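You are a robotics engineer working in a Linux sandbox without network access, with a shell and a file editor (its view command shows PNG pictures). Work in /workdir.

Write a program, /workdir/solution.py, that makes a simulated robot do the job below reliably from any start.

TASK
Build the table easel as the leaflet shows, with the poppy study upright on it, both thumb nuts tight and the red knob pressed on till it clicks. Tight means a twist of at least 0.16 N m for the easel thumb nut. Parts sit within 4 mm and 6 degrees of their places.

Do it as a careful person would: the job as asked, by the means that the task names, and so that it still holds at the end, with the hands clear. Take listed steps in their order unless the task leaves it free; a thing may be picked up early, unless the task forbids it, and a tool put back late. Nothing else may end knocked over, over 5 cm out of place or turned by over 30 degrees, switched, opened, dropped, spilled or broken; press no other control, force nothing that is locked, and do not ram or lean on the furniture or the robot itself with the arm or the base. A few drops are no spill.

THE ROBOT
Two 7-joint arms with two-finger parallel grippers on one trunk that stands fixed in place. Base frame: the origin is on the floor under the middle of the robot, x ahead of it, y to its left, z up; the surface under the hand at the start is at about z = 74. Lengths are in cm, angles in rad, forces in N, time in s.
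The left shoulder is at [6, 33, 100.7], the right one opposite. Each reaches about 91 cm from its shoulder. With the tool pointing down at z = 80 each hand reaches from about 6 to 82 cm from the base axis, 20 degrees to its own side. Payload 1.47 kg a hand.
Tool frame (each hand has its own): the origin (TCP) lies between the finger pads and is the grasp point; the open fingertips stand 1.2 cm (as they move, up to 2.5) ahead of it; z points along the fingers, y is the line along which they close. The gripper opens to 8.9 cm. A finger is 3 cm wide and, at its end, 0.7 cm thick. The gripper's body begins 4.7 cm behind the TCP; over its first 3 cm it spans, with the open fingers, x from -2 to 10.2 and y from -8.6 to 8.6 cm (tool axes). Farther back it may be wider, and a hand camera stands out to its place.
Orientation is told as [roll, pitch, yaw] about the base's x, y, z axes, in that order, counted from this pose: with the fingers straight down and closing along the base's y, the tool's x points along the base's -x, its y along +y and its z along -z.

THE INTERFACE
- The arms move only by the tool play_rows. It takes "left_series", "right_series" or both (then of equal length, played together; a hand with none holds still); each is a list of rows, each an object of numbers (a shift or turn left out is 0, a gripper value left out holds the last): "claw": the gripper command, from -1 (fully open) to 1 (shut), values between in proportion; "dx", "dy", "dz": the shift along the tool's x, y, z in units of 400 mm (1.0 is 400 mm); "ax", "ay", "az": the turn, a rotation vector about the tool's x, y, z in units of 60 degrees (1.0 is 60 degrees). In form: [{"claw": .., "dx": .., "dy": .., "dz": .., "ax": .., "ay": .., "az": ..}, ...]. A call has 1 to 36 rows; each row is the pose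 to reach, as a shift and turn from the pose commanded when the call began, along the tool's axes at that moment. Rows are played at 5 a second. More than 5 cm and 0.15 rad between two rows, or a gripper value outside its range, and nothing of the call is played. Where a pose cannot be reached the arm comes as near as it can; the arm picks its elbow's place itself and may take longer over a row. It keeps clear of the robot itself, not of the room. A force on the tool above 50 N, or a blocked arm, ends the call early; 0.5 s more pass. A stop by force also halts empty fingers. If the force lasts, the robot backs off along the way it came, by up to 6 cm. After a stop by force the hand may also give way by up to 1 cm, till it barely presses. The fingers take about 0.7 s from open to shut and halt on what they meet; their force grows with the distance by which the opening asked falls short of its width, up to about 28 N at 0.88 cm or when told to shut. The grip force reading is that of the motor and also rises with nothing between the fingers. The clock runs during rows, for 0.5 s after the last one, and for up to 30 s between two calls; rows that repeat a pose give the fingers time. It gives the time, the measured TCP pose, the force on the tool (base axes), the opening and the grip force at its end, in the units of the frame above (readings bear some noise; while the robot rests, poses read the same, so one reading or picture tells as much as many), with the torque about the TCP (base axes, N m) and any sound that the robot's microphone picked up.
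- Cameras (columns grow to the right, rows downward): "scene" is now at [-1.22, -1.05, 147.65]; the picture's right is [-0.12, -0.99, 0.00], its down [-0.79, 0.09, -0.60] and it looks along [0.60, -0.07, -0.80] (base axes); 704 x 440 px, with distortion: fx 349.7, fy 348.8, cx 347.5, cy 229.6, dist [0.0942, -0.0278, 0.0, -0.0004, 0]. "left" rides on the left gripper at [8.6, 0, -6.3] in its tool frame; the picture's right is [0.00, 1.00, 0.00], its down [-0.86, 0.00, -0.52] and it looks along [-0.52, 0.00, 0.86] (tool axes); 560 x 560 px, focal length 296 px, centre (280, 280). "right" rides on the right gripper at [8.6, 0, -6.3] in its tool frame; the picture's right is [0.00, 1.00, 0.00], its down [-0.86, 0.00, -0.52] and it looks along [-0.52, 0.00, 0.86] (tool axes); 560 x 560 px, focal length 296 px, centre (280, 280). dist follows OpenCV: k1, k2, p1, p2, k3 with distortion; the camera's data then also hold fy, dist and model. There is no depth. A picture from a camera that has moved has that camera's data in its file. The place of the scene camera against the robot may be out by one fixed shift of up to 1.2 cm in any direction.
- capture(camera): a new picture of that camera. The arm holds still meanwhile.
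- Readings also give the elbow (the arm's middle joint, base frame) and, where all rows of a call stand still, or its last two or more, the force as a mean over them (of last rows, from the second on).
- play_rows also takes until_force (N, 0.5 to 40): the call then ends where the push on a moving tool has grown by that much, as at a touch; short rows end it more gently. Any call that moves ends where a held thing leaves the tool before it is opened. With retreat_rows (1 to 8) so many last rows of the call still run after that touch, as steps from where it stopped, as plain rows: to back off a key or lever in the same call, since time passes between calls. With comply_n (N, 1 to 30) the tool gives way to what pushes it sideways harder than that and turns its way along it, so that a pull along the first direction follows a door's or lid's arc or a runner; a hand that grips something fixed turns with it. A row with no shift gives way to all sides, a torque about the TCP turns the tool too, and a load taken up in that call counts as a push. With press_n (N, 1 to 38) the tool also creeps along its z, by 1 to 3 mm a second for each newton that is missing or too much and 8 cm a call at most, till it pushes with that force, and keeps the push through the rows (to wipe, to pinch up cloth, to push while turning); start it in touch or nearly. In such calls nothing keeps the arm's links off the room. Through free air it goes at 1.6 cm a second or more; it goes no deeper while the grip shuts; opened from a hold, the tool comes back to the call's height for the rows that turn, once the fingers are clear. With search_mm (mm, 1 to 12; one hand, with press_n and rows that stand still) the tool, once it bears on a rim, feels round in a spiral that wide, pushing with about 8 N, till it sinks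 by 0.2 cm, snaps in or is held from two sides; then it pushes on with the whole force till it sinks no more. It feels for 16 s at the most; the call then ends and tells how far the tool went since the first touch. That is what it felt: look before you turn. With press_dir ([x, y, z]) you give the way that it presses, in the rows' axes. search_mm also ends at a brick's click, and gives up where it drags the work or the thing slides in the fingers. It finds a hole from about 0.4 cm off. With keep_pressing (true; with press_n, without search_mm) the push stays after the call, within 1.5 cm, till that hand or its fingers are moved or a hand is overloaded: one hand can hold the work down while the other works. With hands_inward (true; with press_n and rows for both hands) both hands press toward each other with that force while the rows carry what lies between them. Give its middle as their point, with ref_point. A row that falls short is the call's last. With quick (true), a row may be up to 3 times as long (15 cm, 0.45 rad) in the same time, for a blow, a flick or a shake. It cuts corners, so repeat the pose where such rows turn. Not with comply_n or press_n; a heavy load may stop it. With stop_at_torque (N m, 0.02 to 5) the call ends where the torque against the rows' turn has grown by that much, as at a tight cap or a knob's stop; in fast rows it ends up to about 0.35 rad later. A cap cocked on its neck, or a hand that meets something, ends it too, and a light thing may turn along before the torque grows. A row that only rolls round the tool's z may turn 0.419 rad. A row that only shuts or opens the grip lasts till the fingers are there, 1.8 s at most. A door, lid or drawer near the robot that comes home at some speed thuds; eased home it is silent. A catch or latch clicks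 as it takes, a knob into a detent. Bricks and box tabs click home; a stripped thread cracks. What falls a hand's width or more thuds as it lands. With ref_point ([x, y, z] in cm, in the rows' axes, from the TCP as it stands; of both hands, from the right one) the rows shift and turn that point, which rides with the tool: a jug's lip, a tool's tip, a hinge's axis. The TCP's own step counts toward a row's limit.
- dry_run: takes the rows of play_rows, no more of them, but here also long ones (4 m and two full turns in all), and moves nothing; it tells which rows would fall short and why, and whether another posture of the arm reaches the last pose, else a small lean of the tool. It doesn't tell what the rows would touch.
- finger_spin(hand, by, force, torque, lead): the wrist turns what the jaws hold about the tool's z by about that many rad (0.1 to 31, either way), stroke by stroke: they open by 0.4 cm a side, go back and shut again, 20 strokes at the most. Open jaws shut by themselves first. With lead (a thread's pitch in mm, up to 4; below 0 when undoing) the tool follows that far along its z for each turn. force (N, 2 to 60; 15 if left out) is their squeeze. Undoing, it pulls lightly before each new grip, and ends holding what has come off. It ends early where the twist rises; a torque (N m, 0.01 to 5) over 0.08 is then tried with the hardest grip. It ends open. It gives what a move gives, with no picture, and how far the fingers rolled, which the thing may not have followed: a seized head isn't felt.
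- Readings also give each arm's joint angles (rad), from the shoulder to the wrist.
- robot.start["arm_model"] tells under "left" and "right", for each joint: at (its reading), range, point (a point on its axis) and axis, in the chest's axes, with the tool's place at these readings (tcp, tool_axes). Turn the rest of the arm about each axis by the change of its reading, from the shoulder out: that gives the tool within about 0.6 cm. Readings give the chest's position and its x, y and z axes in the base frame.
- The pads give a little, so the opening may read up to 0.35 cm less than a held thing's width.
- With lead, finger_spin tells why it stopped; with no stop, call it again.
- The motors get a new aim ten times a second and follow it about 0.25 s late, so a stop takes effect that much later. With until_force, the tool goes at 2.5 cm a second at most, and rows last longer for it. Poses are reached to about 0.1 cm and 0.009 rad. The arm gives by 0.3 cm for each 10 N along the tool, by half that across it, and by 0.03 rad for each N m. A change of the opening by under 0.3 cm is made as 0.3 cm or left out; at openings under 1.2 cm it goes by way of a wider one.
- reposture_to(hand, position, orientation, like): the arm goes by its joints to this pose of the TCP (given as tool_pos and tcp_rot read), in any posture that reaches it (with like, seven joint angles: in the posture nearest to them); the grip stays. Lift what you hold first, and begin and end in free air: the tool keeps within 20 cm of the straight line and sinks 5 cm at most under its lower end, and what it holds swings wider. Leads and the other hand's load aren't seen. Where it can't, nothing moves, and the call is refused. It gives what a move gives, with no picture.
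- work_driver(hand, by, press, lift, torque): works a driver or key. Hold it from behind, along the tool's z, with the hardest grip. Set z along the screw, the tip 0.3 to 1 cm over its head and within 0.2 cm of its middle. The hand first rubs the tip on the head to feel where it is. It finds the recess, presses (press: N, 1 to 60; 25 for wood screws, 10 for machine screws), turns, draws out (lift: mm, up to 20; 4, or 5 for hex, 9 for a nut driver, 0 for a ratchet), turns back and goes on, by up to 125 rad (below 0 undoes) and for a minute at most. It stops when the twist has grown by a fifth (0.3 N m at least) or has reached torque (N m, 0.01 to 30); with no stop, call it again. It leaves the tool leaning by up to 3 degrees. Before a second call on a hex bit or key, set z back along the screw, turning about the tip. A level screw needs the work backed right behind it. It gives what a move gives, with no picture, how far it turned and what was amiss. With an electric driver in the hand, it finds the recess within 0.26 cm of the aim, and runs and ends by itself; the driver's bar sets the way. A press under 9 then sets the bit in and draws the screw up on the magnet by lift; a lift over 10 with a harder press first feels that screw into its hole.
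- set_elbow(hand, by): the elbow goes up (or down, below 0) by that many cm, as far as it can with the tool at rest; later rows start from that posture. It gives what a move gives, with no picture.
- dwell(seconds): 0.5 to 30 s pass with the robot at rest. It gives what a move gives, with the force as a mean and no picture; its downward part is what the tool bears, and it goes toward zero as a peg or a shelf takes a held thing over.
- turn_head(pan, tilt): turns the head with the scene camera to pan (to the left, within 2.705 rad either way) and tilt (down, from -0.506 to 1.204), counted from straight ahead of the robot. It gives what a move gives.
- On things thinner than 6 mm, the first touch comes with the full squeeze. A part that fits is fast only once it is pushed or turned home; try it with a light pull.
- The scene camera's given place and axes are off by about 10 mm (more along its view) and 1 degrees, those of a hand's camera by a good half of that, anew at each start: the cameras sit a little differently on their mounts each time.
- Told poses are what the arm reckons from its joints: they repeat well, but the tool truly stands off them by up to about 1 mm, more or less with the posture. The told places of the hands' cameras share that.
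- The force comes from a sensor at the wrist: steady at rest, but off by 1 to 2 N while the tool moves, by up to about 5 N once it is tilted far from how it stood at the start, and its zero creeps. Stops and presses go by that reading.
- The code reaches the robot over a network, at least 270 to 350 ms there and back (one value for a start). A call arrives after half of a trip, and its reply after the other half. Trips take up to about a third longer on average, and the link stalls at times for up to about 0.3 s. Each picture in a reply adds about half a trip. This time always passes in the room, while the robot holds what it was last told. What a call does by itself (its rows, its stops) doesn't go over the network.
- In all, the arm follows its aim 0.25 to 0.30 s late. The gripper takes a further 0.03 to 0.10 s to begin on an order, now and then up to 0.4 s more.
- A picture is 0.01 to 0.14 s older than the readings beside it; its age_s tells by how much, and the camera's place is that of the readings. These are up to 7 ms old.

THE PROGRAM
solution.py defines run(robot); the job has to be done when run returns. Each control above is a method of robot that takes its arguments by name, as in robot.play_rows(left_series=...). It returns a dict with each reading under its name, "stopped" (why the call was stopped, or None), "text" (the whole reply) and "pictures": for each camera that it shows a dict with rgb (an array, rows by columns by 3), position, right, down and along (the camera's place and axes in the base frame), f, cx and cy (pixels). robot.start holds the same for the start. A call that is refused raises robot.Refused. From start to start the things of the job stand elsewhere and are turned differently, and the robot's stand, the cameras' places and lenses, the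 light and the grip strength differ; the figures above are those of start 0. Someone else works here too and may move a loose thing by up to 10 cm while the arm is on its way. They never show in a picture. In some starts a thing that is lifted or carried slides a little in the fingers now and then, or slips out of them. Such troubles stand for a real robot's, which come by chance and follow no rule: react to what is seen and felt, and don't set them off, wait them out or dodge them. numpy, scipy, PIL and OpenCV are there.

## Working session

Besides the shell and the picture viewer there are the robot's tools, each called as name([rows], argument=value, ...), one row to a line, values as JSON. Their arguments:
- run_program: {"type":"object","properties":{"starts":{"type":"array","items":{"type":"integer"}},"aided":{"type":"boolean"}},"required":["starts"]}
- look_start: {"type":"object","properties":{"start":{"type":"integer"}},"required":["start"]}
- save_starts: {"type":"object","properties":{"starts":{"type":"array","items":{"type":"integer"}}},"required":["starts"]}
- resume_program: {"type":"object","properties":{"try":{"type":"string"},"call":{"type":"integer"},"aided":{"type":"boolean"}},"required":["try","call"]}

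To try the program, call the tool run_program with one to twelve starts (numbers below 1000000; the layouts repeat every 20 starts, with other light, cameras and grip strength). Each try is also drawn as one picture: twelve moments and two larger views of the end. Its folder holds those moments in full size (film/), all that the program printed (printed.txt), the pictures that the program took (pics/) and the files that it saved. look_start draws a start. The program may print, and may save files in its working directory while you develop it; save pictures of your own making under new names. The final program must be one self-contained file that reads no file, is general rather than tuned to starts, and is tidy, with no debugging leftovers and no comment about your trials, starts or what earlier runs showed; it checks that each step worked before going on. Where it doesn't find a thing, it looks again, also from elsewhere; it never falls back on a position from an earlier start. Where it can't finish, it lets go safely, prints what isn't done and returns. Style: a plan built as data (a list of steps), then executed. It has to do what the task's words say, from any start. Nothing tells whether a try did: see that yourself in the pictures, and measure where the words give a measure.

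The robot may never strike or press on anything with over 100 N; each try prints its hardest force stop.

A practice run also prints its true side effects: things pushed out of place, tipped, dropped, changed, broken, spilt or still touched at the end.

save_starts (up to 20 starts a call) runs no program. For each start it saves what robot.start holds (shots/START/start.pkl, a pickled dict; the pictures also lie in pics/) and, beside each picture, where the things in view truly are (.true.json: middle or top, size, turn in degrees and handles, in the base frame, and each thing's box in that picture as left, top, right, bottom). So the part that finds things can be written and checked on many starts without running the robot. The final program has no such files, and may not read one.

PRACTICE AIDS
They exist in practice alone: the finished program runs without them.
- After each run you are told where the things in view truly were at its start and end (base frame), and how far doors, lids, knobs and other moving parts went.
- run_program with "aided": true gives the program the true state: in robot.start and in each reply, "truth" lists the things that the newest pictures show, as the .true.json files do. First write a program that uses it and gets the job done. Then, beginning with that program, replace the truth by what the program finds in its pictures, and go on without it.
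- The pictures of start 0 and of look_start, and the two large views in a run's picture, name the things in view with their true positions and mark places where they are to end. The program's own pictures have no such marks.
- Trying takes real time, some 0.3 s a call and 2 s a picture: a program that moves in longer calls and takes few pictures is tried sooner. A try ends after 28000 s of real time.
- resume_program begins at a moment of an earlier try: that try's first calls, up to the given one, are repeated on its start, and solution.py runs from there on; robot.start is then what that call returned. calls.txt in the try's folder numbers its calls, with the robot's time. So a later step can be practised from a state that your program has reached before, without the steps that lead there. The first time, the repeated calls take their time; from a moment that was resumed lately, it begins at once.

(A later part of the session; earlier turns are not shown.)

```bash
cd /workdir; python3 - <<'E'
from ed import sub
sub('i_handle.py','''                wrists = (hovers - tools) @ (0, 0, -22, 1)
                apart = wrists[:, 1] * np.sign(taker.linkage.shoulder[1])
                total += costs + grip.cost + np.where(apart < -4, np.inf, 0.1 * (apart < 8))
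                total[sweep.gaps(parts, obstacles + self.trunk) < 2] = np.inf
''','''                total += costs + grip.cost
                crossed = (hovers - tools)[:, 1] @ (0, 0, -22, 1) * taker.linkage.shoulder[1] < 0
                total[crossed | (sweep.gaps(parts, obstacles + self.trunk) < 2)] = np.inf
''')
E
grep -E "found again: (nut|knob)|grasp (nut|knob) (left|right) ([4-9]|[1-9][0-9]+) |STRESS FAIL" runs/0{21,22,23,24,25,26}*/dbg.txt | cut -c1-150 | awk '{k=$0; sub(/:.* [0-9.]+ (grasp|found)/,"",k); if (k!=p) print; p=k}' | head -60
```

```text
runs/022_start74/dbg.txt: 458  783.9 found again: nut [ 76.003 -58.208  74.   ] [-0. -0.  1.] True
runs/023_start100/dbg.txt: 117  237.2 found again: nut [44.654 -3.308 74.014] [-0.  0.  1.] True
runs/023_start100/dbg.txt: 747 1425.4 STRESS FAIL right washer the base cannot be found
runs/023_start100/dbg.txt: 900 1919.1 found again: nut [ 48.061 -35.773  74.002] [0. 0. 1.] True
runs/023_start100/dbg.txt:1099 2410.2 found again: knob [76.881 11.402 74.903] [-0.    -0.994  0.11 ] True
runs/023_start100/dbg.txt:1099 2410.2 grasp knob left 5 8.780 [74.01  12.804 77.054]
runs/023_start100/dbg.txt:1121 2445.4 found again: knob [54.947 34.062 76.058] [-0.05  -0.63  -0.775] False
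runs/023_start100/dbg.txt:1133 2475.4 grasp knob left 31 8.550 [55.357 33.488 76.715]
runs/023_start100/dbg.txt:1178 2573.2 STRESS FAIL red knob the knob can be neither set down nor handed over
runs/023_start100/dbg.txt:1219 2652.7 found again: knob [67.357 11.643 74.713] [ 0.694 -0.705  0.149] False
runs/023_start101/dbg.txt:1417 3359.0 STRESS FAIL right thumb nut dev time limit
runs/023_start103/dbg.txt:1331 2873.5 STRESS FAIL left washer the left arm cannot make way
runs/023_start103/dbg.txt:1354 2906.6 found again: nut [ 60.78  -57.549  73.589] [ 0.011 -0.106  0.994] False
runs/023_start103/dbg.txt:1354 2906.6 grasp nut right 28 8.480 [ 60.712 -57.434  76.687]
runs/023_start103/dbg.txt:1485 3156.6 STRESS FAIL right thumb nut the nut does not meet its stud
runs/023_start103/dbg.txt:1565 3301.0 STRESS FAIL left thumb nut dev time limit
runs/023_start104/dbg.txt: 131  256.6 found again: nut [ 46.028 -15.287  74.005] [ 0. -0.  1.] True
runs/023_start104/dbg.txt: 851 1983.1 STRESS FAIL poppy study the study cannot be found
runs/023_start104/dbg.txt:1040 2316.6 found again: knob [57.387 11.994 74.204] [-0.003  0.003  1.   ] False
runs/023_start105/dbg.txt: 530  884.6 found again: nut [ 22.483 -14.619  74.096] [0.01  0.042 0.999] False
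runs/023_start105/dbg.txt: 572 1113.6 found again: nut [ 30.993 -50.013  73.965] [-0. -0.  1.] True
runs/023_start105/dbg.txt: 665 1315.1 found again: knob [ 47.892 -47.048  73.98 ] [-0. -0.  1.] True
runs/023_start105/dbg.txt: 689 1351.0 found again: knob [ 52.676 -41.052  73.985] [0. 0. 1.] True
runs/023_start106/dbg.txt: 576 1024.0 found again: nut [ 52.889 -24.864  73.996] [ 0. -0.  1.] True
runs/023_start106/dbg.txt: 626 1257.8 found again: nut [ 52.904 -24.707  73.998] [ 0. -0.  1.] True
runs/023_start106/dbg.txt: 718 1574.6 STRESS FAIL poppy study no hand can get at the study
runs/023_start106/dbg.txt: 959 2004.7 STRESS FAIL top clamp the clamp slipped out of the fingers
runs/023_start106/dbg.txt: 993 2068.0 found again: knob [ 32.127 -23.143  74.028] [-0. -0.  1.] True
runs/023_start107/dbg.txt: 587 1271.9 STRESS FAIL left pin the pin cannot be found
runs/023_start107/dbg.txt: 780 1652.4 STRESS FAIL ledge the upright is not where it was
runs/023_start108/dbg.txt: 835 1950.3 found again: knob [71.178 -9.903 74.012] [-0.014  0.001  1.   ] False
runs/023_start109/dbg.txt: 790 1380.9 found again: nut [ 46.085 -37.001  73.997] [ 0. -0.  1.] True
runs/023_start109/dbg.txt: 838 1605.5 found again: nut [ 42.54  -47.783  73.972] [-0.  0.  1.] True
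runs/023_start109/dbg.txt: 930 1930.4 STRESS FAIL poppy study no hand can get at the study
runs/023_start109/dbg.txt:1190 2601.8 STRESS FAIL top clamp the clamp cannot be found
runs/023_start109/dbg.txt:1203 2636.7 found again: knob [ 81.419 -13.163  73.997] [-0.  0.  1.] True
runs/023_start109/dbg.txt:1223 2668.6 found again: knob [69.688 -2.767 74.908] [-0.457 -0.874  0.165] False
runs/023_start109/dbg.txt:1223 2668.6 grasp knob right 56 9.920 [71.557 -4.65  77.516]
runs/023_start109/dbg.txt:1240 2700.5 grasp knob left 5 8.750 [56.686 13.031 77.057]
runs/023_start110/dbg.txt: 571 1129.4 found again: nut [ 60.903 -41.131  74.   ] [0. 0. 1.] True
runs/023_start110/dbg.txt: 694 1470.3 found again: knob [ 49.923 -28.407  74.903] [-0.    -0.994  0.11 ] True
runs/023_start110/dbg.txt: 694 1470.3 grasp knob right 101 8.840 [ 50.656 -27.384  77.122]
runs/023_start110/dbg.txt: 709 1497.8 grasp knob left 4 8.910 [ 49.345 -27.     77.304]
runs/023_start110/dbg.txt: 727 1537.0 grasp knob left 4 8.800 [ 49.505 -26.9    77.303]
runs/023_start110/dbg.txt: 742 1565.0 found again: knob [ 51.966 -26.939  74.74 ] [ 0.637 -0.743  0.207] False
runs/023_start110/dbg.txt: 742 1565.0 grasp knob left 4 8.680 [ 49.73  -26.719  77.366]
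runs/023_start111/dbg.txt: 689 1313.0 STRESS FAIL right washer there is no clear way for the left arm
runs/023_start111/dbg.txt: 820 1551.4 found again: nut [ 46.198 -36.15   74.01 ] [-0.  0.  1.] True
runs/023_start111/dbg.txt: 992 2202.6 found again: knob [ 49.199 -14.314  76.594] [-0.833 -0.191 -0.52 ] False
runs/023_start111/dbg.txt:1036 2307.3 STRESS FAIL red knob no hand can get at the knob
runs/023_start111/dbg.txt:1503 3288.2 STRESS FAIL water pot the pot does not go in
```

```bash
cd /workdir; unset DUMP; timeout 570 ./fd.sh 2 0.5 "3 5" ledge mast rail clamp pot beaker upright; cut -c1-190 v/fd_all.txt | grep -v " ok "; grep -c "'H'" v/fd_all.txt; grep "'H', 'H'" v/fd_all.txt | cut -c1-150
```

```text
33
5 mast 1 [39.  7.] 0.9 ok ['H', 'H', 'mas']  t 95 cpu 4
```

```bash
cd /workdir; ls; md5sum solution.py v/solution_027.py; wc -l src/*.py; diff -rq src src_027
```

```text
all.py
ba0.py
cal006.pkl
cal12L.npy
cal12left.npy
cal12right.npy
crop.py
d1.py
d2.py
d3.py
d4.py
d5.py
dd.py
dev.py
devrun.py
e1.py
e10.py
e11.py
e12.py
e2.py
e3.py
e9.py
ed.py
endview.py
fake.py
fcase.py
fd.sh
fdrop.py
fdrop2.py
final.py
fk.sh
geo.py
ih.py
k1.py
kin0.py
lg.sh
lib0.py
logger.py
mk.py
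montage.py
mx.py
p1.py
pics
q1.py
q2.py
r1.py
r10.py
r11.py
r12.py
r13.py
r14.py
r15.py
r2.py
r3.py
r4.py
r5.py
r6.py
r7.py
r8.py
r9.py
rp.py
runs
sh.py
shots
sl.sh
solution.py
src
src_016
src_019
src_020
src_022
src_023
src_025
src_026
src_026pre
src_027
st.py
start0
t0.py
t1.py
t2.py
t3.py
t4.py
t5.py
t6.py
t7.py
t8.py
v
w1.py
w10.py
w2.py
w3.py
w4.py
w5.py
w6.py
w7.py
w8.py
w9.py
x1.py
x2.py
x3.py
x4.py
x5.py
x6.py
x_corner.py
x_ho.py
x_stress.py
y1.py
y2.py
y3.py
y4.py
y5.py
y6.py
z1.py
z2.py
z3.py
z4.py
z5.py
zm.py
b38b397f1b44e0580f3734ee2c3c72eb  solution.py
b38b397f1b44e0580f3734ee2c3c72eb  v/solution_027.py
   196 src/a_math.py
   141 src/b_shapes.py
    30 src/c_hand.py
   289 src/d_vision.py
   236 src/e_arm.py
   331 src/f_parts.py
   471 src/g_scene.py
   267 src/h_motion.py
   367 src/i_handle.py
   693 src/j_build.py
  3021 total
Files src/f_parts.py and src_027/f_parts.py differ
Files src/g_scene.py and src_027/g_scene.py differ
Files src/i_handle.py and src_027/i_handle.py differ
Files src/j_build.py and src_027/j_build.py differ
```

```bash
cd /workdir; diff -ru src_027 src
```

```text
diff -ru src_027/f_parts.py src/f_parts.py
--- src_027/f_parts.py	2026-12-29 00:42:31.067789231 +0000
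+++ src/f_parts.py	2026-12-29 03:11:15.699316530 +0000
@@ -217,10 +217,11 @@
         return (np.linalg.norm(moved(A, self.middle) - moved(B, self.middle)) < cm
                 and agreement.max() > 1 + 2 * np.cos(rad))
 
-    def suited(self, wishes, rest):
-        """Those of the wishes (arm, grip) that come from above when it lies in that way."""
+    def suited(self, wishes, *rests):
+        """Those of the wishes (arm, grip) that come from above when it lies in one of the ways."""
+        poses = np.reshape([rest @ spin for rest in rests for spin in self.turns], (-1, 4, 4))
         return {(arm, grip): cost for (arm, grip), cost in wishes.items()
-                if (rest @ np.array(self.turns) @ grip.T)[:, 2, 2].min() < -0.4}
+                if ((poses @ grip.T)[:, 2, 2] < -0.4).any()}
 
     def stands_round(self, T):
         """Whether it is round about the vertical in a pose."""
@@ -251,7 +252,9 @@
         grips([(-7, -7.3, 1.5)], -Z, (X, -X), 1.4, {0: 0, 0.25: 1}, play=1.1)
         + grips([(-10.05, -5, 1.5)], -Z, (Y, -Y), 2.9, {0: 0, 0.25: 1}, play=1.1)
         + grips([(7, -7.06, 1.5)], -Z, (X, -X), 1.88, {0: 0.7, 0.25: 1.7}, play=0.75)
-        + grips([(9.81, -5, 1.5)], -Z, (Y, -Y), 3.38, {0: 0.7, 0.25: 1.7}, play=0.75))),
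+        + grips([(9.81, -5, 1.5)], -Z, (Y, -Y), 3.38, {0: 0.7, 0.25: 1.7}, play=0.75)
+        + grips([(-10.05, -5, 1.5)], -Z, (-Y,), 2.9, {-0.25: 3}, play=1.1)
+        + grips([(9.81, -5, 1.5)], -Z, (-Y,), 3.38, {-0.25: 3.7}, play=0.75))),
     Kind("leaflet", leaflet_shape(), "white"),
     Kind("tray", tray_shape(), "walnut"),
     Kind("stand", Shape().block((-6.9, -3, 0), (6.9, 3, 3.3)), "walnut"),
diff -ru src_027/g_scene.py src/g_scene.py
--- src_027/g_scene.py	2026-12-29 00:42:31.067659421 +0000
+++ src/g_scene.py	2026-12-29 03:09:39.826349386 +0000
@@ -222,6 +222,10 @@
     def riders(self):
         return [t for t in self.things if t.carrier is self.base]
 
+    def easel(self):
+        """The room taken by what has been built on the base."""
+        return Boxes.join(t.shape.hull.at(t.T) for t in self.riders())
+
     def every(self, name):
         return [t for t in self.things if t.kind.name == name]
 
diff -ru src_027/i_handle.py src/i_handle.py
--- src_027/i_handle.py	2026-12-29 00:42:31.067714501 +0000
+++ src/i_handle.py	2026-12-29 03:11:50.723028501 +0000
@@ -195,7 +195,7 @@
         self.let_go(arm)
 
     def spots(self, thing, keep_out, rest):
-        """Free places for a thing in holders and on the table, the likeliest to serve first."""
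+        """Free places for a thing on the table, the likeliest to serve first."""
         scene, kind = self.scene, thing.kind
         x, y = np.mgrid[scene.near_edge + 3:78:3, -51:40:3].reshape(2, -1)
         points = np.column_stack([x, y, np.full(len(x), TABLE)])
@@ -215,34 +215,43 @@
         cost = np.repeat(cost, len(yaws)) + 0.5 * (3 - gaps)
         cost += self.random.uniform(0, 0.6, len(poses))
         order = np.argsort(cost + 3 * (body.gaps(poses, self.work_room) < 0))
-        return scene.free_slots(thing) + list(poses[order[free[order]]])
+        return list(poses[order[free[order]]])
+
+    def placing(self, thing, rest, nows, laters, keep_out):
+        """A stance, if there is one, for leaving a thing in a holder or in a way of lying with one
+        of the wishes in nows, such that one of those in laters can take it up again."""
+        turns, things = thing.kind.turns, self.scene.boxes([thing])
+        spots, size = self.spots(thing, keep_out, rest), 24 if len(turns) < 8 else 4
+        batches = [spots[first:first + size] for first in range(0, 16 * size, size)]
+        for batch in filter(None, [self.scene.free_slots(thing)] + batches):
+            parts = np.array([T @ spin for T in batch for spin in turns])
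+            puts, again = self.stances(nows, self.ABOVE @ parts, thing.LIFT, things), {}
+            for s in self.stances(laters, parts, thing.LIFT, things)[::-1] if puts else []:
+                again[s.tag // len(turns)] = s.cost + laters[s.arm, s.grip]
+            options = [(s.cost + nows[s.arm, s.grip] + again[s.tag // len(turns)], s)
+                       for s in puts if s.tag // len(turns) in again]
+            if options:
+                return min(options, key=lambda option: option[0])[1]
+        return None
 
     def putting(self, thing, nows, laters, keep_out):
-        """A stance, if there is one, for setting a thing down with one of the wishes in nows, such
-        that one of those in laters can take it up again. If none of nows can set it down the
-        usual way up, it is laid on a side from which another grip can."""
-        kind, turns, things = thing.kind, thing.kind.turns, self.scene.boxes([thing])
-        size, rests = 24 if len(turns) < 8 else 4, kind.rests[:1]
-        if not kind.suited(nows, rests[0]):
-            laters = kind.suited(self.wishes(kind), rests[0])
-            rests = [rest for rest in kind.rests
-                     if kind.suited(nows, rest) and kind.suited(laters, rest)]
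-        for rest in rests:
-            spots = self.spots(thing, keep_out, rest)
-            for first in range(0, min(len(spots), 16 * size), size):
-                parts = np.array([T @ spin for T in spots[first:first + size] for spin in turns])
-                puts, again = self.stances(nows, self.ABOVE @ parts, thing.LIFT, things), {}
-                for s in self.stances(laters, parts, thing.LIFT, things)[::-1] if puts else []:
-                    again[s.tag // len(turns)] = s.cost + laters[s.arm, s.grip]
-                options = [(s.cost + nows[s.arm, s.grip] + again[s.tag // len(turns)], s)
-                           for s in puts if s.tag // len(turns) in again]
-                if options:
-                    return min(options, key=lambda option: option[0])[1]
+        """The same for the usual way of lying. If none of nows can set it down so, it is left in a
+        way from which other grips can turn it into that, in one go or else in two."""
+        kind, rests = thing.kind, thing.kind.rests[:1]
+        if kind.suited(nows, *rests):
+            return self.placing(thing, *rests, nows, laters, keep_out)
+        for _ in range(2):
+            laters = kind.suited(self.wishes(kind), *rests)
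+            rests = [rest for rest in kind.rests if kind.suited(laters, rest)]
+            for rest in [rest for rest in rests if kind.suited(nows, rest)]:
+                stance = self.placing(thing, rest, nows, laters, keep_out)
+                if stance:
+                    return stance
         return None
 
     def hand_over(self, arm, wanted):
         """Passes the load to the other hand, in the air and in one of the wanted grips; tells
-        whether there was a way to."""
+        whether there was a way to that does not cross the arms."""
         thing, taker, obstacles = arm.load, self.other(arm), self.obstacles(arm)
         holder = hand_boxes(arm.opening + 2 * arm.grip.play).at(along(SAME, -Z, (0, 3)))
         parts = [pose((40, 0, 116), R) @ pose(-thing.kind.middle)
@@ -259,7 +268,8 @@
                 hovers = goals @ shift(0, 0, -7)
                 theirs, total = self.postures(taker, hovers, obstacles)
                 total += costs + grip.cost
-                total[sweep.gaps(parts, obstacles + self.trunk) < 2] = np.inf
+                crossed = (hovers - tools)[:, 1] @ (0, 0, -22, 1) * taker.linkage.shoulder[1] < 0
+                total[crossed | (sweep.gaps(parts, obstacles + self.trunk) < 2)] = np.inf
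                 options += [(k, Stance(taker, grip, goals[k], hovers[k], theirs[k], total[k], tag))
                             for k in np.flatnonzero(total < np.inf)]
         for k, stance in sorted(options, key=lambda option: option[1].cost)[:60]:
@@ -288,7 +298,7 @@
                     stance = self.putting(thing, {(holder, self.held(holder)): 0}, wishes, keep_out)
                     if stance:
                         return self.set_down(holder, stance)
-        raise Trouble(f"the {thing.kind.name} can be neither set down nor handed over")
+        raise NoWay(f"the {thing.kind.name} can be neither set down nor handed over")
 
     def regrip(self, arm, wanted):
         """Brings the load nearer to being held in one of the wanted ways."""
@@ -312,10 +322,13 @@
                 hemmed = self.picks(thing, wishes, set(self.scene.movable()) - set(waiting))
                 if not hemmed:
                     thing.misses["hemmed in"] += 1
-                    raise Trouble(f"no hand can get at the {thing.kind.name}")
+                    raise NoWay(f"no hand can get at the {thing.kind.name}")
                 self.clear(hemmed[0].sweep().grown(1.2), waiting)
                 continue
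-            nows = {wish: s.cost for wish, s in sorted(picks.items(), key=lambda p: p[1].cost)[:8]}
+            ranked = sorted(picks, key=lambda wish: picks[wish].cost)
+            limit = picks[ranked[0]].cost + 2.5
+            regular = [wish for wish in ranked if wish[1] in usual and picks[wish].cost < limit]
+            nows = {wish: picks[wish].cost for wish in ranked[:8] + regular[:4]}
             put = self.putting(thing, nows, laters, keep_out)
             pick = picks[(put.arm, put.grip) if put else next(iter(nows))]
             if self.take(thing, pick):
@@ -331,6 +344,19 @@
         if arm.load:
             self.set_aside(arm, self.wishes(arm.load.kind, 0.5))
 
+    def unload(self, arm):
+        """Empties a hand. A load that cannot be set down properly goes back into its holder, or is
+        left lying in whatever way suits the grip."""
+        thing = arm.load
+        with contextlib.suppress(NoWay):
+            self.empty_hand(arm)
+        if thing and thing.carrier:
+            nows = {(thing.carrier, self.held(thing.carrier)): 0}
+            rest = thing.kind.settled(pose(axes=DOWN) @ thing.local)[1]
+            stance = self.placing(thing, rest, nows, nows, Boxes())
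+            if stance:
+                self.set_down(thing.carrier, stance)
+
     def clear(self, boxes, waiting=()):
         """Moves the loose parts that lie within the boxes to places outside them."""
         for thing in self.scene.movable():
diff -ru src_027/j_build.py src/j_build.py
--- src_027/j_build.py	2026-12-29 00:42:31.067740901 +0000
+++ src/j_build.py	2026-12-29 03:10:25.869766759 +0000
@@ -224,8 +224,10 @@
     def drag(self, track):
         """Drags the base along as much of the track as one grip allows."""
         base, options = self.scene.base, []
-        obstacles = self.scene.room() + self.scene.boxes([base] + self.scene.riders())
+        obstacles = self.scene.room() + self.scene.boxes([base])
         for stance in self.picks(base, self.wishes(base.kind)):
+            if stance.sweep().touch(self.scene.easel(), 0.4):
+                continue
             linkage, tools = stance.arm.linkage, track @ stance.grip.T
             hand = hand_boxes(stance.grip.width + 2 * stance.grip.play)
             gaps = hand.gaps(tools, obstacles)
@@ -259,6 +261,23 @@
             if not self.scene.confirms(self.look(arm), base):
                 self.relocate(base, base.T[:3, 3])
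 
+    def draw_back(self, thing):
+        """Drags the base away from a part that it hems in, and moves the part to a free place."""
+        scene, base = self.scene, self.scene.base
+        start = np.r_[base.T[:2, 3], yaw_of(base.T)]
+        goals = [start + far * np.array([np.cos(angle), np.sin(angle), 0])
+                 for far in (4, 7, 10) for angle in np.arange(8) * PI / 4]
+        wishes = list(itertools.product(self.arms, thing.kind.grips + thing.makeshifts))
+        parts = thing.T @ np.array(thing.kind.turns)
+        built = base.shape.hull + scene.easel().at(inv(base.T))
+        for track, cost in sorted(zip(*self.best_tracks(goals)), key=lambda pair: pair[1]):
+            things = scene.boxes([thing, base]) + built.grown(0.5).at(flat(*track[-1]))
+            if cost < 100 and self.stances(wishes, parts, thing.exit, things):
+                LOG("drawing back", track[-1] - start)
+                self.clear(base.shape.hull.grown(0.75).at(flat(*track.T)), [thing])
+                self.drag(flat(*track.T))
+                return self.shift_thing(thing, self.work_room)
+
     def base_serves(self, step):
         """Whether the base is at its site, or near enough to it for a step."""
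         scene, off = self.scene, np.array(gap(self.scene.base.T, flat(*self.site)))
@@ -621,13 +640,23 @@
         if thorough:
             scene.review(self.survey(), [])
 
+    def loosen(self):
+        """Gets out of a dead end: empties the hands and frees the parts that the easel hems in."""
+        for arm in self.arms:
+            self.unload(arm)
+        for thing in self.scene.movable():
+            if thing.misses["hemmed in"]:
+                self.draw_back(thing)
+
     def do(self, step):
         """Carries out a step, starting it afresh after a mishap."""
-        reasons = []
+        reasons, dead_end = [], False
         while len(reasons) < 9:
             try:
                 if reasons:
                     self.recover(thorough=reasons[-1] in reasons[:-1] or "astray" in reasons[-1])
+                if dead_end:
+                    self.loosen()
                 if step.seat is None:
                     self.place_base(step)
                     self.make_room()
@@ -639,12 +668,13 @@
                 return self.approve()
             except Trouble as trouble:
                 LOG("TROUBLE", trouble)
+                dead_end = isinstance(trouble, NoWay) and str(trouble) in reasons
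                 reasons.append(str(trouble))
         raise Impasse(reasons[-1])
 
     def stand_down(self):
         """Sets down what the hands still hold and takes them clear of the work."""
-        for action, arm in itertools.product((self.empty_hand, self.retire), self.arms):
+        for action, arm in itertools.product((self.unload, self.retire), self.arms):
             arm.engaged = False
             with contextlib.suppress(Trouble):
                 action(arm)
```

```bash
cd /workdir; cat fk.sh; time ./fk.sh $(ls v/scene*.pkl | tr -dc '0-9\n') 2>&1 | tail -40
```

```text
#!/bin/bash
# fake-plan layouts on both cores
cd /workdir; printf "%s\n" "$@" | xargs -P2 -I{} sh -c 'python3 fake.py {} 2>&1 | tail -3 | cut -c1-300' | sort -n
      row falls short left [ 62.8 -12.4  98.4] [[ 0.73  1.05 -0.06  0.45 -0.07  1.5   0.7 ]]
      row falls short right [ 33.7 -26.5  81. ] [[-0.59 -0.37  0.53  2.96 -1.84 -0.23 -1.33]]
      row falls short right [ 44.3 -33.2  79.5] [[-1.64 -0.04  1.78  2.88  0.39 -0.19  2.95]]
0 ok | site [51.5 -1.   0. ] t 1026 cpu 35 short 0 risk 5/90 [] ['ledge', 'nut', 'DRAG', '[', ']', 'brace', 'brace']
1 ok | site [ 51.5 -10.    0.3] t 1002 cpu 31 short 0 risk 2/76 [] ['ledge', 'brace', 'DRAG', '[', ']', 'brace']
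2 ok | site [56.5 -7.   0. ] t 976 cpu 25 short 0 risk 1/77 [] ['ledge', 'brace', 'DRAG', '[', ']']
3 ok | site [ 49.   -10.     0.15] t 985 cpu 30 short 0 risk 1/82 [] ['ledge', 'DRAG', '[', ']', 'brace']
4 ok | site [56.5 -4.   0. ] t 1075 cpu 31 short 0 risk 2/89 [] ['ledge', 'rail', 'DRAG', '[', ']', 'brace', 'brace', 'clamp', 'knob']
5 ok | site [54.   -4.   -0.15] t 957 cpu 29 short 0 risk 1/76 [] ['DRAG', '[', ']', 'brace']
6 ok | site [54.  -7.   0.3] t 987 cpu 35 short 0 risk 1/85 [] ['ledge', 'DRAG', '[', ']', 'brace']
7 ok | site [51.5  -7.   -0.15] t 1021 cpu 35 short 0 risk 3/85 [] ['ledge', 'brace', 'DRAG', '[', ']', 'brace', 'clamp']
8 ok | site [54.   -7.   -0.15] t 953 cpu 31 short 0 risk 1/75 [] ['DRAG', '[', 'ledge', ']', 'brace']
9 ok | site [54.   -1.    0.15] t 1078 cpu 35 short 0 risk 4/101 [] ['ledge', 'rail', 'DRAG', '[', ']', 'brace', 'brace', 'clamp']
10 ok | site [59.  -7.  -0.3] t 998 cpu 30 short 0 risk 1/79 [] ['DRAG', '[', ']', 'brace']
11 ok | site [56.5 -4.   0. ] t 929 cpu 26 short 0 risk 0/72 [] ['ledge', 'DRAG', '[', ']']
12 ok | site [49.  -7.   0.3] t 1017 cpu 32 short 0 risk 1/79 [] ['ledge', 'DRAG', '[', ']', 'brace', 'brace']
14 ok | site [54.  2.  0.] t 1024 cpu 33 short 0 risk 5/86 [] ['ledge', 'rail', 'brace', 'DRAG', '[', ']', 'brace']
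15 ok | site [ 51.5 -10.    0. ] t 979 cpu 33 short 0 risk 1/81 [] ['ledge', 'DRAG', '[', ']', 'brace']
16 ok | site [54. -4.  0.] t 1121 cpu 37 short 1 risk 3/98 [] ['ledge', 'brace', 'beaker', 'DRAG', 'DRAG', '[', ']', 'brace', 'clamp', 'knob']
17 ok | site [59.  -7.  -0.3] t 943 cpu 25 short 0 risk 1/72 [] ['DRAG', '[', ']', 'brace']
18 ok | site [ 59. -10.   0.] t 939 cpu 24 short 1 risk 2/74 [] ['DRAG', '[', ']', 'brace']
19 ok | site [ 56.5 -10.    0. ] t 927 cpu 23 short 1 risk 1/76 [] ['DRAG', '[', ']']
real	5m10.783s
user	9m34.271s
sys	0m12.363s
```

```bash
cd /workdir; cp -r src src_028; python3 final.py; python3 v/unused.py; python3 final.py solution.py; cp solution.py v/solution_028.py; md5sum solution.py; wc -l solution.py; grep -n "LOG\|open(\|pickle" solution.py | head; python3 -c "import ast,sys; ast.parse(open('solution.py').read()); print('parsed')"
```

```text
2986 lines
unused def __add__
unused def __getitem__
unused def __post_init__
2986 lines
56c744a5c6fc10d23966143574a64595  solution.py
2986 solution.py
parsed
```

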